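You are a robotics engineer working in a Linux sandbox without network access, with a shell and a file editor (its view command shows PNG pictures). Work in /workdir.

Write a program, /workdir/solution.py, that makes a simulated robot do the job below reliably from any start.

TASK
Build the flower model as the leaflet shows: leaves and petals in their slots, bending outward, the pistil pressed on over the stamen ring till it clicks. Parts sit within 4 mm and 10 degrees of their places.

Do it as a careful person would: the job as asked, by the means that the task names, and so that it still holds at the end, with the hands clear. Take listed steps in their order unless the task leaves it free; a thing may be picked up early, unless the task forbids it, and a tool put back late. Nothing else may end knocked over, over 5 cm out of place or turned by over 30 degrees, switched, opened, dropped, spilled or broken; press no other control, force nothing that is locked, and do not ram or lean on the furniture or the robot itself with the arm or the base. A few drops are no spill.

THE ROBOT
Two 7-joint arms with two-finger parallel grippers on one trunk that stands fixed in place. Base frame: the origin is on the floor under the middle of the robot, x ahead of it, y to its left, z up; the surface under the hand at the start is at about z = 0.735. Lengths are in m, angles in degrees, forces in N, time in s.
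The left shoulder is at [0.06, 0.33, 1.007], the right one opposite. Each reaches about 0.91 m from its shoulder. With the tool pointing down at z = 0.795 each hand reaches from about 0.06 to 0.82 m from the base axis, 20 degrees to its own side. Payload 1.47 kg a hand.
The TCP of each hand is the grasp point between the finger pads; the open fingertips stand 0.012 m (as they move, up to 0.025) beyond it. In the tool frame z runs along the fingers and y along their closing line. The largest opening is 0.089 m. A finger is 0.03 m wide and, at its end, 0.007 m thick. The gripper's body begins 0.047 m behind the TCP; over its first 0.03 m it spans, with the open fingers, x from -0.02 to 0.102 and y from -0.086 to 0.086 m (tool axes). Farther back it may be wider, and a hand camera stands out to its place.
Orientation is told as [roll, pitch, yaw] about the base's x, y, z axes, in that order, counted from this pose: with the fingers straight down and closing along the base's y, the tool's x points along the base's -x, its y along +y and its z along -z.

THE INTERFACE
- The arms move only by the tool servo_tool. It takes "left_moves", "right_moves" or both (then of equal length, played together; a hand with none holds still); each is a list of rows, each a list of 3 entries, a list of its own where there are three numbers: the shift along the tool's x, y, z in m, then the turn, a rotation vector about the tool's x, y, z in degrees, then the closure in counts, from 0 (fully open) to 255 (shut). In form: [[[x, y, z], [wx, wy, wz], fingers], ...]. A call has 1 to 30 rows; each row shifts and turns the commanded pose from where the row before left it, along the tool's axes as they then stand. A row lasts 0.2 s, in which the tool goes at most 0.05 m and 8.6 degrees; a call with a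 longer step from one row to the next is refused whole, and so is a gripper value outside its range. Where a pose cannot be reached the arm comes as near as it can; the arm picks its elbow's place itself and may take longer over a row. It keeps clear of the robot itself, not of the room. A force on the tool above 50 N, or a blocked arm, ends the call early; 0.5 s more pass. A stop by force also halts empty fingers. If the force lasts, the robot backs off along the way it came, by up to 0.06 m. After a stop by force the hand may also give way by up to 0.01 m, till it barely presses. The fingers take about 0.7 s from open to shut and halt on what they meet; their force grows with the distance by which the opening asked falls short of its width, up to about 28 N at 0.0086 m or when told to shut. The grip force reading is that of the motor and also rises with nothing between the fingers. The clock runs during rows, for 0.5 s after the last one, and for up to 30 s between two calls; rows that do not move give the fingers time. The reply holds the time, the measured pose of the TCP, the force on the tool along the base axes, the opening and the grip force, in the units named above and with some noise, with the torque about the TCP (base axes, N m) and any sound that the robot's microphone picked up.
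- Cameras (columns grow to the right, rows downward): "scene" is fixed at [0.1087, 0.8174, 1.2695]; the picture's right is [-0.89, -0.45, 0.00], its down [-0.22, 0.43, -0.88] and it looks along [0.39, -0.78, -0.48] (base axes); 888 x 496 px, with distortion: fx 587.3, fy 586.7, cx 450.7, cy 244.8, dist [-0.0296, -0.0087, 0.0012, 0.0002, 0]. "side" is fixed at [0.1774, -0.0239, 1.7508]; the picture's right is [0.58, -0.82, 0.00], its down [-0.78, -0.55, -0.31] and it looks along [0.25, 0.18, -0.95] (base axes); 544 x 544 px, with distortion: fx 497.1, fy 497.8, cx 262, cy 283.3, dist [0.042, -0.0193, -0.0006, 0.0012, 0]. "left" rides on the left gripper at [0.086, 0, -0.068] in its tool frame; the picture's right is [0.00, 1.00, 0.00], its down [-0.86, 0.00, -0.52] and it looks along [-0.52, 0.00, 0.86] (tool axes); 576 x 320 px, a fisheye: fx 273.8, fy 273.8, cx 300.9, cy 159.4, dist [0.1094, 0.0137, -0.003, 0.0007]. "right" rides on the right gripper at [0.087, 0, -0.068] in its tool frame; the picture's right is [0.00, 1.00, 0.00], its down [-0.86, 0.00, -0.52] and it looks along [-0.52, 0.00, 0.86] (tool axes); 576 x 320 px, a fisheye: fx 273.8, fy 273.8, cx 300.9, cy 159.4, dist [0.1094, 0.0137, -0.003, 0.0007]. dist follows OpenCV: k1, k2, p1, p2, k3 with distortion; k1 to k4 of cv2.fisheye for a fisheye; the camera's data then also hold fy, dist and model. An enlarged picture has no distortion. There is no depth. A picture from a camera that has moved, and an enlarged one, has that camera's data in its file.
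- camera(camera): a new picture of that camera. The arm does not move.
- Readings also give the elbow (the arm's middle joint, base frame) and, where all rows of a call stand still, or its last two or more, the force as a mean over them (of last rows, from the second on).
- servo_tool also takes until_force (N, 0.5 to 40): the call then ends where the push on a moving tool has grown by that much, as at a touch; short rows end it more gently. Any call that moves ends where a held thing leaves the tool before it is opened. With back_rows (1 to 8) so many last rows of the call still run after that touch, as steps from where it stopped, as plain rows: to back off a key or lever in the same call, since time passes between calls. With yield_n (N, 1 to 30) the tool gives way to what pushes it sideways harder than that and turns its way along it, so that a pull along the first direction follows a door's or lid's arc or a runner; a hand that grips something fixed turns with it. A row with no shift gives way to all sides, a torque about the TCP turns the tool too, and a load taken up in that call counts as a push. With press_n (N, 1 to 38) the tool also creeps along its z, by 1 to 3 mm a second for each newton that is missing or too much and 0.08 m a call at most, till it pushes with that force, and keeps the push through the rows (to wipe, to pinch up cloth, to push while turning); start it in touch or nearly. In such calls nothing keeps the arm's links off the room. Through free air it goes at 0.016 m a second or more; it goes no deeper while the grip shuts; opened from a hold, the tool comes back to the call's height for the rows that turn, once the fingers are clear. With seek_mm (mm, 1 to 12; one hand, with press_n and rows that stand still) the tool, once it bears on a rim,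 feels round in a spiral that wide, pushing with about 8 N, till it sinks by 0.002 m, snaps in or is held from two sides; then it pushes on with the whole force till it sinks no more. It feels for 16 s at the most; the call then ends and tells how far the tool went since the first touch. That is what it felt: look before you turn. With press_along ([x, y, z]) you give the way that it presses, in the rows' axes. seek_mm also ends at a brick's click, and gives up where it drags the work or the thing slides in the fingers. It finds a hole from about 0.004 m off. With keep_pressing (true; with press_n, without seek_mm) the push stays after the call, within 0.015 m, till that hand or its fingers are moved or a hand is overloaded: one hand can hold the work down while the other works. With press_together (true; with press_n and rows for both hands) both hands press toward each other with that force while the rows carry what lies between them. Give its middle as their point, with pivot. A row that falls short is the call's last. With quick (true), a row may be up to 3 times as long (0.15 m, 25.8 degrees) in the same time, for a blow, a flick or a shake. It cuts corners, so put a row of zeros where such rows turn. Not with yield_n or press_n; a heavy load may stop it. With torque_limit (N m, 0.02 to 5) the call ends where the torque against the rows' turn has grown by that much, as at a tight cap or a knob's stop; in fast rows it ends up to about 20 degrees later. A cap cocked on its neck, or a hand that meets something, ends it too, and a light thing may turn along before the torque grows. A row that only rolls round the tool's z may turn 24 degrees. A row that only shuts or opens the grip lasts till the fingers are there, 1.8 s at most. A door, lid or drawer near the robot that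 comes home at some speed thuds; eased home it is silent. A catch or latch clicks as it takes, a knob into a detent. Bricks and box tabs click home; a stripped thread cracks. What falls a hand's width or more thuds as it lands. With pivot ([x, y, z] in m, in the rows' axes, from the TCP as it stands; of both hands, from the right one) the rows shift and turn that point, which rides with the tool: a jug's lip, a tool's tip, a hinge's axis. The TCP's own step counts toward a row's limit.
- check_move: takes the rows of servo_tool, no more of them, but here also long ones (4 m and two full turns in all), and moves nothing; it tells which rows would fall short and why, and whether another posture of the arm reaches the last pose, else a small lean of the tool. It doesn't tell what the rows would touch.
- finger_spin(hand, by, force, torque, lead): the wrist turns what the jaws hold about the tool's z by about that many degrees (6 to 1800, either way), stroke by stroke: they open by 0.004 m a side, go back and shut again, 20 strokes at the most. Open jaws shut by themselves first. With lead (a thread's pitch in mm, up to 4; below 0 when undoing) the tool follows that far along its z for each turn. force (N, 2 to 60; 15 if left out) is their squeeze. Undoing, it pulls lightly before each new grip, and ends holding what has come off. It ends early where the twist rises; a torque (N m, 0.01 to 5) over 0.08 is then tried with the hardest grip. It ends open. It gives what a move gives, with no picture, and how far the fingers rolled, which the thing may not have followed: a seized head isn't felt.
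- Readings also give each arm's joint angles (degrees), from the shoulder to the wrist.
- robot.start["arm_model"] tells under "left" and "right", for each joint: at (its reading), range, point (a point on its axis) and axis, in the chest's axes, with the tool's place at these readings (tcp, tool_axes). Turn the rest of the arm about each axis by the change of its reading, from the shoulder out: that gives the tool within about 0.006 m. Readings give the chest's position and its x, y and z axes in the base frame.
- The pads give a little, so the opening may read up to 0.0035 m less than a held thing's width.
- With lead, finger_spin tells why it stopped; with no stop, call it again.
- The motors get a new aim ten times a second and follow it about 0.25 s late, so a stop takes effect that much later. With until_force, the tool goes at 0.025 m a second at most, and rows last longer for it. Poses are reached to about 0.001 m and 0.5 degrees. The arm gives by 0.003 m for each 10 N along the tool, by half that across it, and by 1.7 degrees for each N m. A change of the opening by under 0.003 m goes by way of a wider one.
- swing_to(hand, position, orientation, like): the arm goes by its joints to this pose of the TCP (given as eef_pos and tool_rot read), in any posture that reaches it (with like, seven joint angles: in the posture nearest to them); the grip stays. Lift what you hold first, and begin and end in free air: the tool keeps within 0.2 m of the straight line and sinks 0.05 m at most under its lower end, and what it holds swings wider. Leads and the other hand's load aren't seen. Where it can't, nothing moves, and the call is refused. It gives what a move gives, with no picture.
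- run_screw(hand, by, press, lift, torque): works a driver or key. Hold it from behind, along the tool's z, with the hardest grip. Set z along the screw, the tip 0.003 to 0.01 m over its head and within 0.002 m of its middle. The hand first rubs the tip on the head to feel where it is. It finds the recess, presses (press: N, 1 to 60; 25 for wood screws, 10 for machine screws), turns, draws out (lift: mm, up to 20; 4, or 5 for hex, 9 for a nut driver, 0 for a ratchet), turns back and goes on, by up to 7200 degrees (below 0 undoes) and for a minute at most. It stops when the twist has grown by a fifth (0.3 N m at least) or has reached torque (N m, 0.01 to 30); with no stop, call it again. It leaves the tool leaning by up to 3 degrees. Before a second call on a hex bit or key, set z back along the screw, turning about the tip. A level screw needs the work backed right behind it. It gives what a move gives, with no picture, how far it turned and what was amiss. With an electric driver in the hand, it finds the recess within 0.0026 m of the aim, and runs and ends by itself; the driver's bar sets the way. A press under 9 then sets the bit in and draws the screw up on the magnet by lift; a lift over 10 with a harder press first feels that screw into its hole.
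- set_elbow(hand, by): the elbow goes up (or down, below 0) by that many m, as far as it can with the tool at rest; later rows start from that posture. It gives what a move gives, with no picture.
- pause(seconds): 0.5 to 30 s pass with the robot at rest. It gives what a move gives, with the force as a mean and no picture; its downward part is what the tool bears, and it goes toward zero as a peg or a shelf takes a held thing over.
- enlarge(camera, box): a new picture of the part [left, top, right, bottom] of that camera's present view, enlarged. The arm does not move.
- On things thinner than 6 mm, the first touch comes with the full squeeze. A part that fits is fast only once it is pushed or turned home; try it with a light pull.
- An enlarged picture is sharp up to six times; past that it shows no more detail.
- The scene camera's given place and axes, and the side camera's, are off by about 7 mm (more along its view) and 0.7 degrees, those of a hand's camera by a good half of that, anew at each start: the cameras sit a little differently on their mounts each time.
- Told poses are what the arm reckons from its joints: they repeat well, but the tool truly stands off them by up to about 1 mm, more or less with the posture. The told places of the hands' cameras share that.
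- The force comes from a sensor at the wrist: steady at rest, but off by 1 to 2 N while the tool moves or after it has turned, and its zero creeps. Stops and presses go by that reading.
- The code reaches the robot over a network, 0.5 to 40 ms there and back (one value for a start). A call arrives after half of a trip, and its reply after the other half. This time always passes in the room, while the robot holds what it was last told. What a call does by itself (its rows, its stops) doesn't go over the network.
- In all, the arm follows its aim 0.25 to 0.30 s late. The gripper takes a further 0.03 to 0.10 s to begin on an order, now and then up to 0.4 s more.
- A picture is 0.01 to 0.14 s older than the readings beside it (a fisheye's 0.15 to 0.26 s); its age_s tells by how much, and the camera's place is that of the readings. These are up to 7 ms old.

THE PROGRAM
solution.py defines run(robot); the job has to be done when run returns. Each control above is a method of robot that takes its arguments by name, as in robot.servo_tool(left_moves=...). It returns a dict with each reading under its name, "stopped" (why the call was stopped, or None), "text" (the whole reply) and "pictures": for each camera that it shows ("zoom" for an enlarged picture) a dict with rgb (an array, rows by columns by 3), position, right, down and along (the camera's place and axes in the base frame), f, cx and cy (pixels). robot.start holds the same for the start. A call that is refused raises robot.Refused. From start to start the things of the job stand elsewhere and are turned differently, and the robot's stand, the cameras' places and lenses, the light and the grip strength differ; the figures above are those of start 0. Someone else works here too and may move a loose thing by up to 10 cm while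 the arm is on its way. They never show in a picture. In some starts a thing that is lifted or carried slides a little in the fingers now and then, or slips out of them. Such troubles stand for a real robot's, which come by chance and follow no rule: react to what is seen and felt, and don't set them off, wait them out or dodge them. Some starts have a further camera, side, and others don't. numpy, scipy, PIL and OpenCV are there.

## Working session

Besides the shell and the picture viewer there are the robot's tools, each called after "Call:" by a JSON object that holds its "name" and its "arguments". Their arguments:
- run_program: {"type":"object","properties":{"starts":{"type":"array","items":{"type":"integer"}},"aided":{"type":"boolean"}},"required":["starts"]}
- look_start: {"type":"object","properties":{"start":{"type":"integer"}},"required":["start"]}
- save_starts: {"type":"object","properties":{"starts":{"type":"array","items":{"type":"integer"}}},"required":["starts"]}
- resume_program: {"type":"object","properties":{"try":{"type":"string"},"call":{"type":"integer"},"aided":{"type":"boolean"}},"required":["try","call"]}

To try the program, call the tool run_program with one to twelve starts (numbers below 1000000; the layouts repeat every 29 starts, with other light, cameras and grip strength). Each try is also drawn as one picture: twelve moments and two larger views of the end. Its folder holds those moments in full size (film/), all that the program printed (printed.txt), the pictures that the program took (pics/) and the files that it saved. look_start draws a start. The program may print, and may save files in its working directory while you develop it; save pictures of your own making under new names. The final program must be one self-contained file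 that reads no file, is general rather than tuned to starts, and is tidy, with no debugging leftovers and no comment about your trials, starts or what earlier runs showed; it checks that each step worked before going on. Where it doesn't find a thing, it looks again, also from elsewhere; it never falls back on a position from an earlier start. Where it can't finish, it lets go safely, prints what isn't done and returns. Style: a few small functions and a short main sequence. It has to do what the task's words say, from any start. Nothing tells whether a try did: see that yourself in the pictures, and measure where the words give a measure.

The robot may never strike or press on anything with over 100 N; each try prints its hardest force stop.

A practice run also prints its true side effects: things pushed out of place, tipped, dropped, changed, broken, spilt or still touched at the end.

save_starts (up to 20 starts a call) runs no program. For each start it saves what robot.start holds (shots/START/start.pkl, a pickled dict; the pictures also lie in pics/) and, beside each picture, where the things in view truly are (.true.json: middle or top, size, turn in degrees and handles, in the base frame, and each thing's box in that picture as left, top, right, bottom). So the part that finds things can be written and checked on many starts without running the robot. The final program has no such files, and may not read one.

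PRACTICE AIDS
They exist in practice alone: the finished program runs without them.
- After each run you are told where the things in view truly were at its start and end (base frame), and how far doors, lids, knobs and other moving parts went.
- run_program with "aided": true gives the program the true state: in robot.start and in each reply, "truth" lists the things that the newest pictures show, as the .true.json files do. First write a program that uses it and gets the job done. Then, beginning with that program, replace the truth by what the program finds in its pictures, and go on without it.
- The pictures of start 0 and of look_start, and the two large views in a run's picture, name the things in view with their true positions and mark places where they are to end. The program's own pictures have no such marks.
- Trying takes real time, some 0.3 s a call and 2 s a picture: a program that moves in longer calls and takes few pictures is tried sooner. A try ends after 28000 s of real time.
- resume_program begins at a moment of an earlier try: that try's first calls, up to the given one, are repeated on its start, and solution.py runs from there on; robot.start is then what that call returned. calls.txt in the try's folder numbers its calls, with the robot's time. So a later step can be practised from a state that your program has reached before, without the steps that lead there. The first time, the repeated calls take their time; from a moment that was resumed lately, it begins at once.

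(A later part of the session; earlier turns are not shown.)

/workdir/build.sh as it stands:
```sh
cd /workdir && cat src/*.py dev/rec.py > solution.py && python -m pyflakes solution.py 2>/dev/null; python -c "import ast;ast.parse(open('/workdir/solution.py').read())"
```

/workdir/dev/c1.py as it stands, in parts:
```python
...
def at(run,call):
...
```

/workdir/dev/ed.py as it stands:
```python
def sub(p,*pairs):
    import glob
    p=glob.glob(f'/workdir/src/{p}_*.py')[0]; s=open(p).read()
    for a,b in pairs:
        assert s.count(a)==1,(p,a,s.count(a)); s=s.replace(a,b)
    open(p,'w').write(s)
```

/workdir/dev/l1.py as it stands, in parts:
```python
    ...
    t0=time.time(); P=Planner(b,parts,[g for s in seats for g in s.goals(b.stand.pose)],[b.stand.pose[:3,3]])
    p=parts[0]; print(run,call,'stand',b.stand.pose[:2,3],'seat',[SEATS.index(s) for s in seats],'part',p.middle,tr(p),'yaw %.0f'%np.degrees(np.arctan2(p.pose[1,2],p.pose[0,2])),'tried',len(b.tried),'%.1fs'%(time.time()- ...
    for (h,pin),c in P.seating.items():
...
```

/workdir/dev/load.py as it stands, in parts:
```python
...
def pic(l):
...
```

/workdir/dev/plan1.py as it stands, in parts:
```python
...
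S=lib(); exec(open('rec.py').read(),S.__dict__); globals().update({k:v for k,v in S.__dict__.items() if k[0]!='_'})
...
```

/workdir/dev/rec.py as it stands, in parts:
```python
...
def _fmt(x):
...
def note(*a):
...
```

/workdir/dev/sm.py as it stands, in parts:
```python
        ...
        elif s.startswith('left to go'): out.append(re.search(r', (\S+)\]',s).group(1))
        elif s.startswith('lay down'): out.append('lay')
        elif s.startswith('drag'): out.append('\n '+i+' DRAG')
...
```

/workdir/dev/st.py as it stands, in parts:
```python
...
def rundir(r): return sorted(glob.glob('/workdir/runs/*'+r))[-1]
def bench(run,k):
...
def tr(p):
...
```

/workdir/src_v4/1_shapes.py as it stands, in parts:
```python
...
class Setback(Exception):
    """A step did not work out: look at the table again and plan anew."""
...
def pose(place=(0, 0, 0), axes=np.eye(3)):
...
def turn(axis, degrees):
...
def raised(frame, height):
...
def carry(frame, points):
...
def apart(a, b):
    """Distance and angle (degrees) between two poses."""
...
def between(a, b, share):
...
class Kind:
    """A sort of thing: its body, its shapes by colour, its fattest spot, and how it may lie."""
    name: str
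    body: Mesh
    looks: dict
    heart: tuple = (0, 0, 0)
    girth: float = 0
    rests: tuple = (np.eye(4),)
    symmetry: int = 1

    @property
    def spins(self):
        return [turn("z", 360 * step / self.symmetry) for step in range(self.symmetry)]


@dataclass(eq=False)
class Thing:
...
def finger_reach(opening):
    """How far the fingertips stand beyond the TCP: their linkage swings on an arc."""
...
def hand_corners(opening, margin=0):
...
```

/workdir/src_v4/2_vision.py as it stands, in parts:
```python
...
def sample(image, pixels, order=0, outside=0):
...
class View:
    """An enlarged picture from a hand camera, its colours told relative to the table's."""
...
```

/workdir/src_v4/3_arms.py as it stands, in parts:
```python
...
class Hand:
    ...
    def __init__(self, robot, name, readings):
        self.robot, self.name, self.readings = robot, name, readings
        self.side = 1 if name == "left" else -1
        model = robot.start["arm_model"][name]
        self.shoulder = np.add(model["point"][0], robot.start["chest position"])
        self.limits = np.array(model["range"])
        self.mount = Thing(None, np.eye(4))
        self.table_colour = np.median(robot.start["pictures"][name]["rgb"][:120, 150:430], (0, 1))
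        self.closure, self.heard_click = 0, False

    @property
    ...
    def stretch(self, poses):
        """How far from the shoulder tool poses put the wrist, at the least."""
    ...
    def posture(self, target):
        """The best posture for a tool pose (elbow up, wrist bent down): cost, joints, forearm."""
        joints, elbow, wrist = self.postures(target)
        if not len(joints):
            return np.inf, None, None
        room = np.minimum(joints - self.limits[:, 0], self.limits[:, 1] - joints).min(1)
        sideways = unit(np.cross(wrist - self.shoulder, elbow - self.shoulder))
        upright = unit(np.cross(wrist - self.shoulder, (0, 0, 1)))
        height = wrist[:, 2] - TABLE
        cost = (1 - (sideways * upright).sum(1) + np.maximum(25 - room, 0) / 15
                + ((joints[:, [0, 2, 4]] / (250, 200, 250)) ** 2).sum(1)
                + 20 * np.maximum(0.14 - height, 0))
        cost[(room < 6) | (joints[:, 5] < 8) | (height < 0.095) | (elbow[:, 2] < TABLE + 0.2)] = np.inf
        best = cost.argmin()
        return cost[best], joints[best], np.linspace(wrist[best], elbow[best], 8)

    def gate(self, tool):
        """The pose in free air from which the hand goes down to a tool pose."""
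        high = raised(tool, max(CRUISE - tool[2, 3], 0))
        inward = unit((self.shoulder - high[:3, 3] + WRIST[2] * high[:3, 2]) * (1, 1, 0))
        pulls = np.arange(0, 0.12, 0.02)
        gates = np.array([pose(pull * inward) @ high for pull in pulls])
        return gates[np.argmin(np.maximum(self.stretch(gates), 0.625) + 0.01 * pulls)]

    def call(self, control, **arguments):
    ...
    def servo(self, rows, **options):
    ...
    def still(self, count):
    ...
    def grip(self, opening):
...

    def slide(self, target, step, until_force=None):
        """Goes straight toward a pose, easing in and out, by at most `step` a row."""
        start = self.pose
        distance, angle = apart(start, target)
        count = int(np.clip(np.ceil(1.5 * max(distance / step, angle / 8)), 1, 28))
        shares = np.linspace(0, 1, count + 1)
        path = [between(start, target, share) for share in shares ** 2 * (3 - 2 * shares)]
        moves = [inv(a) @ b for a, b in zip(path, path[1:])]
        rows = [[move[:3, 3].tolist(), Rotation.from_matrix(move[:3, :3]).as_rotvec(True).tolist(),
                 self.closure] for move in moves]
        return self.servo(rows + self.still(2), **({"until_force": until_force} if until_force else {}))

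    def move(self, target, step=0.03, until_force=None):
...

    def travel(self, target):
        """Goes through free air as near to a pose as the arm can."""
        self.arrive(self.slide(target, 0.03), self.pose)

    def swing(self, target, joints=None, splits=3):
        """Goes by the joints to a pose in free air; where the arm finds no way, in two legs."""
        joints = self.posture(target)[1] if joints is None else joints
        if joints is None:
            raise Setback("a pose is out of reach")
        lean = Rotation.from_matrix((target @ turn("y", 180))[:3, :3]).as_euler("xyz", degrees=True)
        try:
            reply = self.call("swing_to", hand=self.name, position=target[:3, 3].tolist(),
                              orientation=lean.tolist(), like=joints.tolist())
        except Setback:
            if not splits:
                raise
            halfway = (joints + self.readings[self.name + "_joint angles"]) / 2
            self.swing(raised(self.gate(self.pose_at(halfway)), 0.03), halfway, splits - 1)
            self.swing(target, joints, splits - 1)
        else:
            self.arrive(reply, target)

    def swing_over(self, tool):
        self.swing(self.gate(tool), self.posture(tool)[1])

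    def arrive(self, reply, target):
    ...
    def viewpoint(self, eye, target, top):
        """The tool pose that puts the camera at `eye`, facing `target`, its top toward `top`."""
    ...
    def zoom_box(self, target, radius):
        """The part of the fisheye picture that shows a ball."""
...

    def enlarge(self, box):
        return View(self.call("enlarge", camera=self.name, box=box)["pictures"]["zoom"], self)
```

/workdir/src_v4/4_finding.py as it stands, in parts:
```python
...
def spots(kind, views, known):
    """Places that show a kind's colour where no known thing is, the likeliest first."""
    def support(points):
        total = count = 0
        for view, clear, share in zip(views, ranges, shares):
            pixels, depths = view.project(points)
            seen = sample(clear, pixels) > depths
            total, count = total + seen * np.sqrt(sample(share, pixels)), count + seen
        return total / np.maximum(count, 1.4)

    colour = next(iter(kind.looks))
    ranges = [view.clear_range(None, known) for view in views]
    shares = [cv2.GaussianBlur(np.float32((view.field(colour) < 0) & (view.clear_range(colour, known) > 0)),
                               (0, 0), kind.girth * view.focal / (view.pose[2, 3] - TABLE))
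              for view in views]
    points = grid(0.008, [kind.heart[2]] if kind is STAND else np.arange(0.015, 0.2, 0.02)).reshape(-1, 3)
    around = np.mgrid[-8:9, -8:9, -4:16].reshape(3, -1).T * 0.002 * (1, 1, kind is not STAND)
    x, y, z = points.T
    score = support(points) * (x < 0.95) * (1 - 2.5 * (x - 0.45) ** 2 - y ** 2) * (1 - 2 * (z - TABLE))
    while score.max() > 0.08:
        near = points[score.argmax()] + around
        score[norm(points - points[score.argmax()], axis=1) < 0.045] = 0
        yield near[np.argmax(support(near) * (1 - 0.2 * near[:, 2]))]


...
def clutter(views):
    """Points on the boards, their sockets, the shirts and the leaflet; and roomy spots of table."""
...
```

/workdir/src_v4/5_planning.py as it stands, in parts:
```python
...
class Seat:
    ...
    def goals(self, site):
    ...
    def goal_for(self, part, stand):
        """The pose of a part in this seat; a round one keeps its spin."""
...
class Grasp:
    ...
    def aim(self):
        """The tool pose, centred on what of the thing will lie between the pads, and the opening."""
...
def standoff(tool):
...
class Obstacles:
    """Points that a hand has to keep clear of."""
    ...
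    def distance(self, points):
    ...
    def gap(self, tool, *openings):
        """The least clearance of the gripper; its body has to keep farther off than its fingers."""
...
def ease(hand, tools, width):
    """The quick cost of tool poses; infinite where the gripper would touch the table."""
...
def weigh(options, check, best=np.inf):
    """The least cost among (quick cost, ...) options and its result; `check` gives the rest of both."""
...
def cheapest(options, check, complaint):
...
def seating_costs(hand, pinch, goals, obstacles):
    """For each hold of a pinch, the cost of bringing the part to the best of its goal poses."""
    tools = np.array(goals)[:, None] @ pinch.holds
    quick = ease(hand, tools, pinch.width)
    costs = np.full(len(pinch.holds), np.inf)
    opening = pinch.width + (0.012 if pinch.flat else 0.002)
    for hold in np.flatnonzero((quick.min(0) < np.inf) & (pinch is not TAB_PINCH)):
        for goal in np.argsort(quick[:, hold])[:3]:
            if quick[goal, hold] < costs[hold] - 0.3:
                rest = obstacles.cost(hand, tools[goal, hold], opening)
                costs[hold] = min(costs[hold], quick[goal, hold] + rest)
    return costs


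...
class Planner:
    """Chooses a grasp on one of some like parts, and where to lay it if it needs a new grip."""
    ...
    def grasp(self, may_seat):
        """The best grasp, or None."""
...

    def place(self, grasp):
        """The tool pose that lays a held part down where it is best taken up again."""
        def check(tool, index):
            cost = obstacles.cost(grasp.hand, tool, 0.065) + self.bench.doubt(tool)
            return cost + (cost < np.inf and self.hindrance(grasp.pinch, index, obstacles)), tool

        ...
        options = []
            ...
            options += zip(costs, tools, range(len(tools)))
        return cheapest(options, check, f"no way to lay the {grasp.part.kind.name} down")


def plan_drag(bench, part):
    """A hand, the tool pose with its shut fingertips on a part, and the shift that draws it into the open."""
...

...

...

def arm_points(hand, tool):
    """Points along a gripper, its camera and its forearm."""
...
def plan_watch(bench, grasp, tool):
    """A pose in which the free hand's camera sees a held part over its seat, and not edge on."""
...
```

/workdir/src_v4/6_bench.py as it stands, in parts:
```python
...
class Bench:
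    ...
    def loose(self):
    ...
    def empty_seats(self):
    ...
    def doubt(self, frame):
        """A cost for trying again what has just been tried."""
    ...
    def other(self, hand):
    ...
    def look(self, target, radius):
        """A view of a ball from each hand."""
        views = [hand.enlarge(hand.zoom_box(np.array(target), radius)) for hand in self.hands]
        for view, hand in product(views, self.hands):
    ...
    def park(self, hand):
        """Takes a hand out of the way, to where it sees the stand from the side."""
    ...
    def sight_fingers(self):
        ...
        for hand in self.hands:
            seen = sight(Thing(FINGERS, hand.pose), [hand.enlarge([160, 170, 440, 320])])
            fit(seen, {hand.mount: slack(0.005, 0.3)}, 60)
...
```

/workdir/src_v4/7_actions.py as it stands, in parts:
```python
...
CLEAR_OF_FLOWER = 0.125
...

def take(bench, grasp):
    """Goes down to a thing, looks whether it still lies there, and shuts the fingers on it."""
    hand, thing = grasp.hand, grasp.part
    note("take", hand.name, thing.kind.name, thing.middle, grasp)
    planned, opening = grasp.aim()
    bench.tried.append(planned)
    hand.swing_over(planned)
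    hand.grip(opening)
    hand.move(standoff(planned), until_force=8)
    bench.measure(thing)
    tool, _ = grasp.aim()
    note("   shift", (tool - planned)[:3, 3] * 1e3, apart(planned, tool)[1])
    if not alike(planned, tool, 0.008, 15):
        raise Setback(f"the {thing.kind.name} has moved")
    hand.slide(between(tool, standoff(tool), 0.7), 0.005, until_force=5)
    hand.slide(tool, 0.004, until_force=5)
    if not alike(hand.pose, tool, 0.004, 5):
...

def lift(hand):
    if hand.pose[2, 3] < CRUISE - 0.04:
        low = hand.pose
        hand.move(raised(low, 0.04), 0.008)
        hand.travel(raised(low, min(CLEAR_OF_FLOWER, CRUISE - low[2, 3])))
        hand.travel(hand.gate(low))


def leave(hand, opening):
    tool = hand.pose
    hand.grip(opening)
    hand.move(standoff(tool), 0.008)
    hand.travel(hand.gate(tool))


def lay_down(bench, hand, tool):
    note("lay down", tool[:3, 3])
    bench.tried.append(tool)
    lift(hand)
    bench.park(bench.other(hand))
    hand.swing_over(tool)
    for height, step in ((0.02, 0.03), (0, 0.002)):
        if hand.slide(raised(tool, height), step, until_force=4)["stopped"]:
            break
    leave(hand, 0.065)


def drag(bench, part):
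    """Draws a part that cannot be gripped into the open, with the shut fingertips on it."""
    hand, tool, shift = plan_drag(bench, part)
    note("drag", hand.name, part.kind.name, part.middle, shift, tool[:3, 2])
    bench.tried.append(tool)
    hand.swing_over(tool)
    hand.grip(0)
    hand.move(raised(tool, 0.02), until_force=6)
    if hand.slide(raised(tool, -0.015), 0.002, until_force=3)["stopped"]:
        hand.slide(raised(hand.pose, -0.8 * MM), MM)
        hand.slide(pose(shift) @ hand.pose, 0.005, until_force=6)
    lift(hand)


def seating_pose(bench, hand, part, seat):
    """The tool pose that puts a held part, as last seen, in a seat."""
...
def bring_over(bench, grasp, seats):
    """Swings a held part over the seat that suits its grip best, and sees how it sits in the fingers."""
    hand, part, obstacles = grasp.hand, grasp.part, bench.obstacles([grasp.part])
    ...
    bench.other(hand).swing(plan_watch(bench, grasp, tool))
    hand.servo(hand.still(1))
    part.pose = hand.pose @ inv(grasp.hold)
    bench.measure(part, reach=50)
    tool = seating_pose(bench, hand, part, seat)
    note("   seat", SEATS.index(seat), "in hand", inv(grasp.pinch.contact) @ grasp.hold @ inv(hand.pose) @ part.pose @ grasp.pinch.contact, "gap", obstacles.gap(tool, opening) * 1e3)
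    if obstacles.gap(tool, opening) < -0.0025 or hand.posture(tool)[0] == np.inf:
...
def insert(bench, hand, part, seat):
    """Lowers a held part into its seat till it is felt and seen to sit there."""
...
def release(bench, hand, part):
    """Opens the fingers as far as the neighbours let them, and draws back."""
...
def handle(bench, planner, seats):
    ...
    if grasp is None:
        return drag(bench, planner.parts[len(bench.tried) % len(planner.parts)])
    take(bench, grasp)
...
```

```bash
cd /workdir/dev && grep -n 'Kind(' -A2 ../src/1_*.py | cut -c1-170; head -22 ../src/1_*.py; cat plan1.py
```

```text
199:FINGERS = Kind("open fingers", FINGER_MESH, {"black": FINGER_MESH})
200:STAND = Kind("stand", STAND_MESH, {"green": CROWN_MESH, "white": LABEL_MESH}, (0, 0, 0.113), 0.03)
201:LEAF = Kind("leaf", LEAF_MESH, {"green": LEAF_MESH}, (0.009, 0, 0.057), 0.018,
202-            tipped((76, 48), (76, -48), (66, 0), (112, 180)))
203:RING = Kind("stamen ring", RING_MESH, {"orange": ANTHER_MESH}, (0, 0, 0.036), 0.024,
204-            tipped((0, 0), (77, -22.5)), 8)
205:PISTIL = Kind("pistil", PISTIL_MESH, {"lime": PISTIL_MESH}, (0, 0, 0.03), 0.02,
206-              tipped((0, 0), (92, 0)), 8)
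207:PETAL = Kind("petal", PETAL_MESH, {"pink": PETAL_MESH}, (0.014, 0, 0.057), 0.013,
208-             tipped((66, 0), (115, 180), (76, 55), (76, -55)))
209-
"""Builds the flower model: two leaves, the stamen ring, the pistil, then five petals.

The hand cameras find each part by fitting its outline. A planner picks a grip that suits both
the part as it lies and its seat; where there is none, the part is first laid down handier.
Poses are 4 x 4 matrices in the base frame. Shapes are in mm, all other lengths in m.
"""
from contextlib import suppress
from dataclasses import dataclass, replace
from itertools import product

import cv2
import numpy as np
from numpy.linalg import inv, norm
from scipy import ndimage
from scipy.spatial import KDTree
from scipy.spatial.distance import cdist
from scipy.spatial.transform import Rotation

TABLE = 0.735
MM = 0.001


from load import *
import time
S=lib(); exec(open('rec.py').read(),S.__dict__); globals().update({k:v for k,v in S.__dict__.items() if k[0]!='_'})
SC=pickle.load(open('scenes.pkl','rb')); K={k.name:k for k in(STAND,LEAF,RING,PISTIL,PETAL)}
W=[]; w0=S.weigh
def w1(*a): r=w0(*a); W.append(r[0]); return r
S.weigh=w1
s,L,idx=load('009_start203')
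if 0: print([np.int32(Bench(Stub(s)).hands[0].posture(pose((0.55, 0.28, 1.2)) @ turn('zy', (roll, 150)))[1]).tolist() for roll in range(0, 360, 60)])
for run in (sorted(SC)[int(sys.argv[1])::2] if len(sys.argv[1])==1 else [r for r in sorted(SC) if r[-3:] in sys.argv[1:]]):
    th,cl,ro=SC[run]; b=Bench(Stub(s)); T=[Thing(K[n],p) for n,p,_ in th]; b.stand,b.parts,b.clutter,b.roomy=T[0],T[1:],cl,ro; b.clicked=True
    print(run[-3:],end=''); t0=time.time()
    def lay(pl,g):
        b.tried+=[g.aim()[0],pl.place(g)]; P=b.tried[-1]@inv(g.hold)
        if abs(P[2,2]-TOPPLING[2,2])<.1 and P[2,0]<0:
            tip=Thing(g.part.kind,P).points; tip=tip[tip[:,2].argmin()]; P=pose(tip)@pose(axes=P[:3,:3])@turn('y',66-125)@pose(axes=P[:3,:3].T)@pose(-tip)@P
        if g.pinch.flat:
            best=min(((apart(g.pinch.levelled(g.part.kind,turn('z',y)@r),P)[1],y,i) for y in range(0,360,10) for i,r in enumerate(g.part.kind.rests) if g.pinch.fits(r)))
            F=turn('z',best[1])@g.part.kind.rests[best[2]]; F=pose(carry(P,g.part.kind.body.middle)-carry(F,g.part.kind.body.middle))@F; P=raised(F,TABLE-.002-carry(F,g.part.kind.body.points)[:,2].min())
        g.part.pose=P; g.part.pose=raised(P,max(TABLE+MM-g.part.foot,0)); return P[:2,3]
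    try:
      for r in range(24):
        if not b.empty_seats(): break
        if not handy(b.stand):
            site,lane,bl=plan_site(b)
            if bl:
                pl=Planner(b,bl[:1],[g for q in SEATS if q.kind is bl[0].kind for g in q.goals(site)][:3],lane); g=pl.grasp(False); print('  aside',g.part.kind.name,S._TXT[-1][-5:],lay(pl,g))
            else:
                g=plan_carry(b,site); print('  stand',b.stand.pose[:2,3],site[:2,3],end=''); b.stand.pose=site
            b.tried.clear(); continue
        seats=[q for q in b.empty_seats() if q.step==b.empty_seats()[0].step]
        pl=Planner(b,[p for p in b.loose() if p.kind is seats[0].kind],[g for q in seats for g in q.goals(b.stand.pose)],[b.stand.pose[:3,3]]); g=pl.grasp(True); c='%.1f'%W[-1]
        if g is None:
            h,t,sh=plan_drag(b,pl.parts[0]); print(' DRAG',sh,t[:3,2],end=''); pl.parts[0].pose=pose(sh)@pl.parts[0].pose; continue
        print('  ',g.part.kind.name[:3],'D' if g.direct else 'r',c[:3],S._fmt(g)[5:].split(' open')[0].replace(' ','').replace('way=','').replace('tilt=','') if g.part.kind is LEAF and g.direct else '',end=';',sep='')
        if g.direct:
            b.tried.clear()
            ob=b.obstacles([g.part]); q=min(seats,key=lambda q:min(ease(g.hand,G[None]@g.hold,g.pinch.width)[0]+ob.cost(g.hand,G@g.hold,g.pinch.width+.002) for G in q.goals(b.stand.pose)))
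            g.hand.readings[g.hand.name+'_gripper_width']=g.pinch.width; w=plan_watch(b,g,min(q.goals(b.stand.pose),key=lambda G:ease(g.hand,G[None]@g.hold,0)[0])@g.hold); print('w'+S._TXT[-1].split()[-1][:3],end='')
            g.part.pose=b.stand.pose@q.pose@turn('y',3*(q.kind.symmetry==1))
        else:
            u=lambda p:(p.middle[:2],*np.int32([np.degrees(np.arccos(p.pose[2,2])),np.degrees(np.arctan2(p.pose[2,1],-p.pose[2,0])),np.degrees(np.arctan2(p.pose[1,2],p.pose[0,2]))]).tolist())
            a=u(g.part); f=S._fmt(g); lay(pl,g)
            if len(sys.argv[1])>1: print(g.hand.name,f,a,'->',u(g.part),S._TXT[-1].split()[-1])
    except Setback as e: pickle.dump([(t.kind.name,t.pose) for t in b.things],open('/tmp/stuck'+run[-3:]+'.pkl','wb')); print('  SETBACK',e,[p.middle for p in b.loose() if p.kind is seats[0].kind])
    print('  %.0fs'%(time.time()-t0),flush=True)
```

```bash
cd /workdir/dev && cat > e20.py <<'E'
from ed import sub
import re
sub(1,('''its fattest spot, and how it may lie."""''','''its fattest spot, and how it may lie.

    `fill` is the share that its colour has of the area within `girth` of that spot.
    """'''),
("    symmetry: int = 1\n","    symmetry: int = 1\n    fill: float = 1\n"),
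("(77, -22.5)), 8)","(77, -22.5)), 8, 0.06)"))
sub(4,("def support(points):","def support(points, fill=1):"),
("np.sqrt(sample(share, pixels))","np.sqrt(sample(share, pixels).clip(0, fill))"),
("score = support(points) *","score = support(points, kind.fill) *"))
sub(3,('''        self.table_colour = np.median(robot.start["pictures"][name]["rgb"][:120, 150:430], (0, 1))
        self.closure, self.heard_click = 0, False
''','''        self.closure, self.heard_click, self.table_colour = 0, False, None
'''),
('''    @property
    def holding(self):''','''    @property
    def joints(self):
        return np.array(self.readings[self.name + "_joint angles"])

    @property
    def holding(self):'''),
('(joints + self.readings[self.name + "_joint angles"]) / 2','(joints + self.joints) / 2'),
('''        cost[(room < 6) | (joints[:, 5] < 8) | (height''','''        bend_when_lifted = joints[:, 5] + 50 * np.minimum(np.cos(np.radians(joints[:, 4])), 0)
        cost[(room < 6) | (bend_when_lifted < 8) | (height'''),
('''    def gate(self, tool):
        """The pose in free air from which the hand goes down to a tool pose."""
        high = raised(tool, max(CRUISE - tool[2, 3], 0))''','''    def gate(self, tool, level=CRUISE):
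        """The pose in free air from which the hand goes down to a tool pose."""
        high = raised(tool, max(level - tool[2, 3], 0))'''),
("pulls = np.arange(0, 0.12, 0.02)\n","pulls = np.linspace(0, min(0.1, (high - tool)[2, 3]), 6)\n"),
('''    def slide(self, target, step, until_force=None):''','''    def rows(self, path):
        moves = [inv(a) @ b for a, b in zip(path, path[1:])]
        return [[move[:3, 3].tolist(), Rotation.from_matrix(move[:3, :3]).as_rotvec(True).tolist(),
                 self.closure] for move in moves]

    def can_pass(self, stops):
        reply = self.call("check_move", **{self.name + "_moves": self.rows([self.pose, *stops])})
        return "every row is in reach" in reply["text"]

    def slide(self, target, step, until_force=None):'''),
('''        path = [between(start, target, share) for share in shares ** 2 * (3 - 2 * shares)]
        moves = [inv(a) @ b for a, b in zip(path, path[1:])]
        rows = [[move[:3, 3].tolist(), Rotation.from_matrix(move[:3, :3]).as_rotvec(True).tolist(),
                 self.closure] for move in moves]
''','''        rows = self.rows([between(start, target, share) for share in shares ** 2 * (3 - 2 * shares)])
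'''),
('''    def travel(self, target):
        """Goes through free air as near to a pose as the arm can."""
        self.arrive(self.slide(target, 0.03), self.pose)''','''    def travel(self, target, step=0.03):
        """Goes through free air as near to a pose as the arm can."""
        self.arrive(self.slide(target, step), self.pose)'''),
('''    def enlarge(self, box):
        return View(self.call("enlarge", camera=self.name, box=box)["pictures"]["zoom"], self)
''','''    def enlarge(self, box):
        return self.call("enlarge", camera=self.name, box=box)["pictures"]["zoom"]

    def learn_table_colour(self):
        """Takes the colour of the table from above: it is brighter than most of what lies on it."""
        middle = np.array([0.45, 0.08 * self.side, TABLE])
        pixels = self.enlarge(self.zoom_box(middle, 0.14))["rgb"].reshape(-1, 3)
        self.table_colour = np.median(pixels[pixels[:, 1] >= np.percentile(pixels[:, 1], 35)], 0)
'''))
sub(6,("[hand.enlarge(hand.zoom_box(np.array(target), radius)) for","[View(hand.enlarge(hand.zoom_box(np.array(target), radius)), hand) for"),
("[hand.enlarge([160, 170, 440, 320])]","[View(hand.enlarge([160, 170, 440, 320]), hand)]"),
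('''        hand.servo(hand.still(1))
        return [view for side''','''        hand.servo(hand.still(1))
        for hand in self.hands:
            if hand.table_colour is None:
                hand.learn_table_colour()
        return [view for side'''))
s=open('/workdir/src/5_planning.py').read(); a=s.index('def plan_drag'); b=s.index('def arm_points')
sub(5,(s[a:b],'''def plan_push(bench, part):
    """A hand, the tool pose with its shut fingertips behind a part, and the shift that clears the part."""
    def crowding(way):
        gaps = np.array([walls.distance(part.points + far * way).min() for far in (0.01, 0.022, 0.035, 0.05)])
        return np.maximum(1 - gaps / 0.03, 0).sum() + 20 * norm((middle + 0.05 * way)[:2] - (0.5, 0)) ** 2

    def check(hand, tool, shift):
        cost = everything.cost(hand, tool, 0) + others.cost(hand, pose(shift) @ tool, 0)
        return cost + bench.doubt(tool), (hand, tool, shift)

    everything, others = bench.obstacles([]), bench.obstacles([part])
    walls = Obstacles(others.points[others.points[:, 2] > part.foot + 0.004])
    middle = np.r_[part.points.mean(0)[:2], max(part.foot, TABLE) + 0.003]
    leans = [turn("zyz", angles) for angles in product(range(0, 360, 90), (175, 155, 135, 120), range(0, 360, 30))]
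    tips = np.array([lean @ pose((*np.sign(lean[2, :2].round(3)) * (0.015, 0.007), -finger_reach(0)))
                     for lean in leans])
    options = []
    for hand, heading, run_up in product(bench.hands, range(0, 360, 30), (0.012, 0.03)):
        way = turn("z", heading)[:3, 0]
        behind = run_up - ((part.points - middle) @ way).min()
        tools = pose(middle - behind * way) @ tips
        costs = ease(hand, tools, 0) + 2 * crowding(way)
        options += [(cost, hand, tool, (run_up + 0.05) * way) for cost, tool in zip(costs, tools)]
    return cheapest(options, check, f"no way to get at the {part.kind.name}")


def low_ways(bench, grasp, tool, headroom):
    """The stops of clear ways, the lowest first, that take a held part to above a tool pose."""
    def clear(frame):
        points, forearm = carry(frame, load), hand.posture(frame)[2]
        return (forearm is not None and obstacles.distance(forearm).min() > 0.075
                and obstacles.gap(frame, hand.opening) > 0.014
                and min(obstacles.distance(points).min(), points[:, 2].min() - TABLE) > 0.018)

    hand, obstacles = grasp.hand, bench.obstacles([grasp.part])
    load = np.r_[carry(inv(grasp.hold), grasp.part.kind.body.points), hand_corners(hand.opening).reshape(-1, 3)]
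    roll = hand.joints_for(tool)[6] - hand.joints[6]
    for level in np.linspace(TABLE + 0.08, CRUISE, 5):
        first, last = hand.gate(hand.pose, level), hand.gate(tool, max(level, tool[2, 3] + headroom))
        unrolled = last @ turn("z", -roll)
        legs = 1 + int((abs(roll) + apart(first, unrolled)[1]) / 130)
        stops = [between(first, unrolled, share) @ turn("z", roll * share) for share in np.linspace(0, 1, legs + 1)]
        if all(clear(between(a, b, share)) for a, b in zip(stops, stops[1:])
               for share in np.linspace(0, 1, 30 // legs)):
            yield stops


'''),
('''    quick = ease(hand, tools, pinch.width)
    costs = np.full''','''    quick = ease(hand, tools, pinch.width) + 100 * np.maximum(hand.stretch(tools) - 0.615, 0)
    costs = np.full'''),
('''    def place(self, grasp):
        """The tool pose that lays a held part down where it is best taken up again."""''','''    def place(self, grasp, taken):
        """The tool pose that lays a held part where it is best taken up again, or else where it was taken."""'''),
('''        return cheapest(options, check, f"no way to lay the {grasp.part.kind.name} down")''','''        tool = weigh(options, check)[1]
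        return taken if tool is None else tool'''))
sub(3,('''        joints = self.posture(target)[1] if joints is None else joints
        if joints is None:
            raise Setback("a pose is out of reach")
''','''        joints = self.joints_for(target) if joints is None else joints
'''),
("self.swing(self.gate(tool), self.posture(tool)[1])","self.swing(self.gate(tool), self.joints_for(tool))"),
('''    def gate(self, tool, level''','''    def joints_for(self, target):
        joints = self.posture(target)[1]
        if joints is None:
            raise Setback("a pose is out of reach")
        return joints

    def gate(self, tool, level'''))
s=open('/workdir/src/7_actions.py').read(); a=s.index('def lift(hand)'); b=s.index('def seating_pose')
sub(7,(s[a:b],'''def lift(hand):
    hand.travel(hand.gate(hand.pose, min(hand.pose[2, 3] + 0.05, CRUISE)), 0.008)


def rise(hand):
    """Takes a hand straight up till it is clear of the flower, and then on into free air."""
    low = hand.pose
    if low[2, 3] < CRUISE - 0.02:
        hand.travel(raised(low, min(CLEAR_OF_FLOWER, CRUISE - low[2, 3])), 0.02)
        hand.travel(hand.gate(low))


def leave(hand, opening):
    tool = hand.pose
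    hand.grip(opening)
    hand.travel(standoff(tool), 0.008)
    hand.travel(hand.gate(tool))


def convey(bench, grasp, tool, headroom):
    """Brings a held part above a tool pose: gently and low where the way is clear, else by a swing."""
    hand = grasp.hand
    stops = next(filter(hand.can_pass, low_ways(bench, grasp, tool, headroom)), None)
    note("   convey", stops and [round(float(s[2, 3] - TABLE), 2) for s in stops])
    if stops is None:
        rise(hand)
        return hand.swing_over(tool)
    for stop in stops:
        hand.travel(stop, 0.02)


def lay_down(bench, grasp, tool):
    note("lay down", tool[:3, 3])
    hand = grasp.hand
    bench.tried.append(tool)
    bench.park(bench.other(hand))
    convey(bench, grasp, tool, 0.05)
    for height, step in ((0.02, 0.03), (0, 0.002)):
        if hand.slide(raised(tool, height), step, until_force=4)["stopped"]:
            break
    leave(hand, 0.065)


def push_clear(bench, part):
    """Pushes a part that cannot be gripped into the open, with the shut fingertips."""
    hand, tool, shift = plan_push(bench, part)
    note("drag", hand.name, part.kind.name, part.middle, shift, tool[:3, 2])
    bench.tried.append(tool)
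    hand.swing_over(tool)
    hand.grip(0)
    hand.move(standoff(tool), until_force=6)
    if hand.slide(tool, 0.004, until_force=4)["stopped"]:
        hand.travel(raised(hand.pose, 0.002))
    hand.slide(pose(shift) @ hand.pose, 0.005, until_force=6)
    rise(hand)


'''),
("return drag(bench,","return push_clear(bench,"),
('''    take(bench, grasp)
    try:
        if grasp.direct:
            seat = bring_over(bench, grasp, seats)
            insert(bench, grasp.hand, grasp.part, seat)
            grasp.part.pose = seat.goal_for(grasp.part, bench.stand)
            release(bench, grasp.hand, grasp.part)
            bench.tried.clear()
    finally:
        if grasp.hand.holding:
            lay_down(bench, grasp.hand, planner.place(grasp))
''','''    take(bench, grasp)
    hand, taken = grasp.hand, grasp.hand.pose
    try:
        hand.travel(raised(taken, 0.05), 0.008)
        if grasp.direct:
            seat = bring_over(bench, grasp, seats)
            insert(bench, hand, grasp.part, seat)
            grasp.part.pose = seat.goal_for(grasp.part, bench.stand)
            release(bench, hand, grasp.part)
            bench.tried.clear()
    finally:
        if hand.holding:
            if grasp.direct:
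                rise(hand)
            lay_down(bench, grasp, planner.place(grasp, taken))
'''),
('''def lift(hand):
    hand.travel(hand.gate(hand.pose, min(hand.pose[2, 3] + 0.05, CRUISE)), 0.008)


''',''),
('''    lift(hand)
    hand.swing_over(tool)
    bench.other''','''    convey(bench, grasp, tool, CLEAR_OF_FLOWER)
    bench.other'''),
('"""Swings a held part over the seat','"""Brings a held part over the seat'))
s=open('plan1.py').read()
s=s.replace("pl.place(g)]; P=","pl.place(g,g.aim()[0])]; way(g,b.tried[-1],.05); P=").replace("plan_drag","plan_push").replace("S._TXT[-1][-5:],lay","lay")
s=s.replace("    def lay(pl,g):","""    def way(g,tool,hr):
        h=g.hand; t=raised(g.aim()[0],.05); h.readings.update({h.name+'_eef_pos':t[:3,3],h.name+'_tool_rot':Rotation.from_matrix((t@turn('y',180))[:3,:3]).as_euler('xyz',degrees=True),h.name+'_joint angles':h.joints_for(g.aim()[0]),h.name+'_gripper_width':g.pinch.width})
        w=next(low_ways(b,g,tool,hr),None); WAYS.append((g.part.kind.name,g.direct,w and round(w[0][2,3]-TABLE,2)))
    def lay(pl,g):""").replace("W=[];","WAYS=[]; W=[];")
s=s.replace("w=plan_watch(b,g,min(q.goals(b.stand.pose),key=lambda G:ease(g.hand,G[None]@g.hold,0)[0])@g.hold); print('w'+S._TXT[-1].split()[-1][:3],end='')","tl=min(q.goals(b.stand.pose),key=lambda G:ease(g.hand,G[None]@g.hold,0)[0]+ob.cost(g.hand,G@g.hold,g.pinch.width+.002))@g.hold; w=plan_watch(b,g,tl); way(g,tl,.125)")
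s=s.replace("print('  ',g.part.kind.name[:3],'D' if g.direct else 'r',c[:3],S._fmt(g)[5:].split(' open')[0].replace(' ','').replace('way=','').replace('tilt=','') if g.part.kind is LEAF and g.direct else '',end=';',sep='')","print(' ',g.part.kind.name[:2],'D' if g.direct else 'r',c.split('.')[0],end='',sep='')")
s=s.replace("print('  stand',b.stand.pose[:2,3],site[:2,3],end='')","print(' stand',site[:2,3],end='')").replace("print('  aside',g.part.kind.name,lay(pl,g))","print(' aside',end=''); lay(pl,g)")
s+="import collections\nfor k in sorted({w[:2] for w in WAYS}): print(k,sorted(collections.Counter(int(round((w[2] or 1)*20)*5) for w in WAYS if w[:2]==k).items()))\n"
open('plan1.py','w').write(s)
E
python e20.py && (OMP_NUM_THREADS=1 timeout 570 python plan1.py 0 > /tmp/p0.txt 2>&1 & OMP_NUM_THREADS=1 timeout 570 python plan1.py 1 > /tmp/p1.txt 2>&1; wait; cat /tmp/p0.txt /tmp/p1.txt | cut -c1-200)
```

```text
203 stand [0.52 0.02] leD2 leD2 stD0 piD0 peD0 peD2 per3 peD1 per3 peD1 peD1  18s
207 aside aside stand [0.45 0.06] ler4 leD3 ler6 leD3 stD0 piD0 peD0 peD2 peD4 peD3 per6 peD1  22s
209 aside stand [ 0.41 -0.03] leD4 ler4 leD2 stD0 piD0 peD0 peD1 peD1 peD1 peD2  16s
211 stand [0.43 0.04] ler5 leD2 ler6 leD0 stD0 piD0 peD0 peD1 peD2 peD2 peD3  19s
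213 stand [ 0.47 -0.01] leD2 ler6 leD3 stD0 piD0 peD0 peD2 per4 peD1 per5 peD1 per5 peD1  23s
215 aside stand [ 0.47 -0.01] ler3 leD0 leD4 stD0 piD0 peD0 peD1 peD1 peD1 peD2  20s
('leaf', np.False_) [(10, 5), (15, 1), (20, 1)]
('leaf', np.True_) [(15, 2), (20, 7), (25, 3)]
('petal', np.False_) [(10, 4), (20, 1), (25, 2)]
('petal', np.True_) [(10, 15), (15, 6), (20, 6), (25, 3)]
('pistil', np.False_) [(15, 1), (20, 1)]
('pistil', np.True_) [(15, 6)]
('stamen ring', np.False_) [(10, 1)]
('stamen ring', np.True_) [(10, 6)]
204 stand [ 0.49 -0.05] leD3 leD4 stD0 piD0 peD0 peD1 per3 peD1 per6 peD1 per6 peD1  22s
208 aside stand [ 0.45 -0.01] leD2 ler3 leD0 stD0 piD0 peD0 peD0 peD1 peD3 per4 peD1  22s
210 aside stand [0.45 0.04] ler4 leD2 ler5 leD3 stD0 piD0 peD0 peD0 peD3 per3 peD1 per7 peD1  23s
212 aside stand [0.52 0.08] leD4 ler5 leD3 stD0 piD0 peD0 peD0 peD1 per4 peD1 DRAG [0.04 0.07 0.  ] [ 0.61  0.35 -0.71]  SETBACK no way to get at the petal [array([0.89, 0.05, 0.74])]
  21s
214 stand [ 0.41 -0.01] ler4 leD2 ler5 leD3 stD0 piD0 peD0 peD0 per4 peD1 per4 peD1 per7 peD1  24s
216 stand [ 0.54 -0.03] leD3 ler4 leD3 stD0 piD0 peD0 peD1 peD2 peD3 per5 peD1  18s
('leaf', np.False_) [(10, 6), (15, 2)]
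('leaf', np.True_) [(15, 2), (20, 7), (25, 3)]
('petal', np.False_) [(10, 8), (15, 3), (20, 1), (25, 1)]
('petal', np.True_) [(10, 5), (15, 7), (20, 14), (25, 3)]
('pistil', np.True_) [(15, 6)]
('stamen ring', np.True_) [(10, 6)]
```

```bash
cd /workdir/dev && cat > why.py <<'E'
from c1 import *
import collections
S.note=lambda *a:None
b=at('start'+sys.argv[1],int(sys.argv[2])); seats=[s for s in b.empty_seats() if s.step==b.empty_seats()[0].step]; parts=[p for p in b.loose() if p.kind is seats[0].kind]
P=Planner(b,parts,[g for s in seats for g in s.goals(b.stand.pose)],[b.stand.pose[:3,3]]); p=parts[0]; ob=b.obstacles([p])
print(p.middle,tr(p),'yaw %.0f'%np.degrees(np.arctan2(p.pose[1,2],p.pose[0,2])),'leaflet y',b.clutter[b.clutter[:,2]>.8][:,1].min())
O=sorted(P.options(p,True),key=lambda o:o[0]); R=[]
for c,g in O:
    tool,op=replace(g,margin=.0035).aim(); h=g.hand; pc,j,fa=h.posture(tool); gate=h.gate(tool)
    gw=min(ob.gap(f,op) for low in(standoff(tool),raised(tool,.04)) for f in(low,between(low,gate,.2),between(low,gate,.45)))
    R.append((ob.gap(tool,op,g.pinch.width),gw,pc,h.stretch(tool),h.stretch(gate),-1 if fa is None else ob.distance(fa).min(),h.name,S._fmt(g)[:60],j))
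print(len(R),'gap ok',sum(r[0]>-MM for r in R),'posture ok',sum(r[2]<9 for r in R))
for r in sorted(R,key=lambda r:-r[0])[:7]+sorted([r for r in R if r[2]<9],key=lambda r:-r[0])[:5]: print('gap %.0f way %.0f post %.1f str %.3f %.3f fa %.2f'%(r[0]*1e3,r[1]*1e3,*r[2:6]),*r[6:8],None if r[8] is None else np.int32(r[8][3:6]))
E
OMP_NUM_THREADS=1 python why.py 299 604; sed -n '/^def finger_reach/,/^def hand_corners/p' ../src/1_*.py
```

```text
[ 0.85 -0.02  0.74] (np.float64(65.0), np.float64(3.0), np.float64(1.0)) yaw 38 leaflet y 0.018
16 gap ok 6 posture ok 13
gap 3 way -3 post 0.1 str 0.633 0.619 fa inf right w=0.051 way=(-125, 0, 0, 5) tilt=61 open=0.073 skew=None dir [40 66  8]
gap 3 way -3 post 0.1 str 0.633 0.618 fa inf right w=0.051 way=(-125, 0, 0, 5) tilt=60 open=0.073 skew=0 direct [38 75  9]
gap 2 way -3 post 0.1 str 0.635 0.622 fa inf right w=0.051 way=(-125, 0, 7, 5) tilt=61 open=0.073 skew=None dir [39 61  8]
gap 2 way -3 post 0.1 str 0.634 0.621 fa inf right w=0.051 way=(-125, 0, 7, 5) tilt=60 open=0.073 skew=0 direct [38 69  8]
gap 1 way -2 post 0.0 str 0.640 0.623 fa inf right w=0.051 way=(-115, 0, 0, 5) tilt=51 open=0.073 skew=None dir [38 38 16]
gap -1 way -2 post 0.0 str 0.639 0.622 fa inf right w=0.051 way=(-115, 0, 0, 5) tilt=50 open=0.073 skew=0 direct [38 47 16]
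gap -2 way -3 post 0.1 str 0.639 0.607 fa inf right w=0.051 way=(-125, 0, 7, 10) tilt=61 open=0.073 skew=None di [35 60 10]
gap 3 way -3 post 0.1 str 0.633 0.619 fa inf right w=0.051 way=(-125, 0, 0, 5) tilt=61 open=0.073 skew=None dir [40 66  8]
gap 3 way -3 post 0.1 str 0.633 0.618 fa inf right w=0.051 way=(-125, 0, 0, 5) tilt=60 open=0.073 skew=0 direct [38 75  9]
gap 2 way -3 post 0.1 str 0.635 0.622 fa inf right w=0.051 way=(-125, 0, 7, 5) tilt=61 open=0.073 skew=None dir [39 61  8]
gap 2 way -3 post 0.1 str 0.634 0.621 fa inf right w=0.051 way=(-125, 0, 7, 5) tilt=60 open=0.073 skew=0 direct [38 69  8]
gap 1 way -2 post 0.0 str 0.640 0.623 fa inf right w=0.051 way=(-115, 0, 0, 5) tilt=51 open=0.073 skew=None dir [38 38 16]
def finger_reach(opening):
    """How far the fingertips stand beyond the TCP: their linkage swings on an arc."""
    return np.sqrt(0.055 ** 2 - (opening / 2 - 0.009) ** 2) - 0.030


def hand_boxes(opening):
    """The +y half of the gripper as boxes (low corner, high corner); the finger's three come first."""
    gap, tip = opening / 2 / MM, finger_reach(opening) / MM
    return MM * np.array([
        ((-15.2, gap, tip - 40), (15.2, gap + 7, tip)),
        ((-8, gap + 6, tip - 45), (8, gap + 13, tip - 9)),
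        ((-15, gap, -50), (15, gap + 19, tip - 40)),
        ((-9, gap, -50), (9, gap + 35, tip - 47)),
        ((-7, gap, -85), (7, np.interp(gap, (0, 24, 45), (53, 74, 87)), tip - 56)),
        ((-28, 0, -85), (28, 51, -47)), ((-38, 0, -160), (38, 51, -85)),
        ((-57, 0, -122), (-30, 17, -82)), ((74, 0, -100), (110, 14, -65)),
        ((35, 0, -128), (80, 8, -88)), ((-42, 0, -300), (42, 42, -160))])


def hand_corners(opening, margin=0):
```

```bash
cd /workdir/dev && cat > e21.py <<'E'
from ed import sub
sub(5,('''    """Points that a hand has to keep clear of."""

    def __init__(self, points):
        self.points = np.float32(points)
''','''    """Points that a hand has to keep clear of; with leeway it may brush them."""

    def __init__(self, points, leeway=0):
        self.points, self.leeway = np.float32(points), leeway
'''),
("gaps[:, 3:].min() - 0.005)","gaps[:, 3:].min() - 0.005) + self.leeway"),
("def grasp(self, may_seat):","def grasp(self, may_seat, leeway=0):"),
("{part: self.bench.obstacles([part]) for","{part: self.bench.obstacles([part], leeway) for"),
('''    for hand, heading, run_up in product(bench.hands, range(0, 360, 30), (0.012, 0.03)):
        way = turn("z", heading)[:3, 0]
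''','''    ways = [turn("z", heading)[:3, 0] for heading in range(0, 360, 30)]
    ways = [way for way in ways if way[:2] @ (middle[:2] - (0.5, 0)) < 0.12]
    for hand, way, run_up in product(bench.hands, ways, (0.012, 0.03)):
'''))
sub(6,("def obstacles(self, but):","def obstacles(self, but, leeway=0):"),("if t not in but]))","if t not in but]), leeway)"))
sub(7,("planner.grasp(may_seat=bool(seats))","planner.grasp(may_seat=bool(seats)) or planner.grasp(may_seat=False, leeway=0.004)"))
E
python e21.py; sed -i 's/g=pl.grasp(True); c/g=pl.grasp(True) or pl.grasp(False,.004); c/' plan1.py; OMP_NUM_THREADS=1 python plan1.py 212 | tail -3 | cut -c1-250
cat >> st.py <<'E'
_b=bench
def bench(run,k):
    b=_b(run,k); E=[l for l in b.L if l[0]=='enlarge']
    for h,l in zip(b.hands,E):
        if os.path.basename(rundir(run))<'016': h.table_colour=np.median(h.robot.start["pictures"][h.name]["rgb"][:120, 150:430], (0, 1))
        else: px=pic(l)['rgb'].reshape(-1,3); h.table_colour=np.median(px[px[:,1]>=np.percentile(px[:,1],35)],0)
    return b
E
sed -i "s/        elif s.startswith('lay down')/        elif s.startswith('convey None'): out.append('SWING')\n&/" sm.py; cd ..; sh build.sh
```

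```text
('petal', np.True_) [(15, 1), (20, 4)]
('pistil', np.True_) [(15, 1)]
('stamen ring', np.True_) [(10, 1)]
```

```bash
cd /workdir/dev && python - <<'E'
from ed import sub
sub(3,('''        if not len(joints):
            return np.inf, None, None
''',''),
('''        best = cost.argmin()
''','''        if cost.min(initial=np.inf) == np.inf:
            return np.inf, None, None
        best = cost.argmin()
'''))
E
OMP_NUM_THREADS=1 python - <<'E'
from st import *
b=bench('start299',3)
for h in b.hands:
    print(h.posture(pose((2,0,1)))[0],[round(float(h.posture(h.viewpoint((x,y*h.side,1.35),(x+.01,.77*y*h.side,TABLE),(1,0,0)))[0]),1) for x,y in VANTAGES], max(h.posture(h.viewpoint((.4,.5*h.side,1.13),(x,y,.8),(0,0,-1)))[0] for x in np.arange(.3,.95,.05) for y in np.arange(-.3,.31,.05)))
E
(OMP_NUM_THREADS=1 timeout 570 python plan1.py 0 > /tmp/p0.txt 2>&1 & OMP_NUM_THREADS=1 timeout 570 python plan1.py 1 > /tmp/p1.txt 2>&1; wait; cat /tmp/p0.txt /tmp/p1.txt | grep '^(\|SETB\|DRAG\|rror\|^212' | cut -c1-200); cd ..; sh build.sh
```

```text
inf [0.0, 0.0, 0.0] 0.03785727444757291
inf [0.0, 0.0, 0.0] 0.03785727444757267
('leaf', np.False_) [(10, 5), (15, 1), (20, 1)]
('leaf', np.True_) [(15, 2), (20, 7), (25, 3)]
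('petal', np.False_) [(10, 4), (20, 1), (25, 2)]
('petal', np.True_) [(10, 15), (15, 6), (20, 6), (25, 3)]
('pistil', np.False_) [(15, 1), (20, 1)]
('pistil', np.True_) [(15, 6)]
('stamen ring', np.False_) [(10, 1)]
('stamen ring', np.True_) [(10, 6)]
212 aside stand [0.52 0.08] leD4 ler5 leD3 stD0 piD0 peD0 peD0 peD1 per4 peD1 per6 peD2  21s
('leaf', np.False_) [(10, 6), (15, 2)]
('leaf', np.True_) [(15, 2), (20, 6), (25, 3), (30, 1)]
('petal', np.False_) [(10, 8), (15, 3), (20, 2), (25, 1)]
('petal', np.True_) [(10, 5), (15, 7), (20, 15), (25, 3)]
('pistil', np.True_) [(15, 6)]
('stamen ring', np.True_) [(10, 6)]
```

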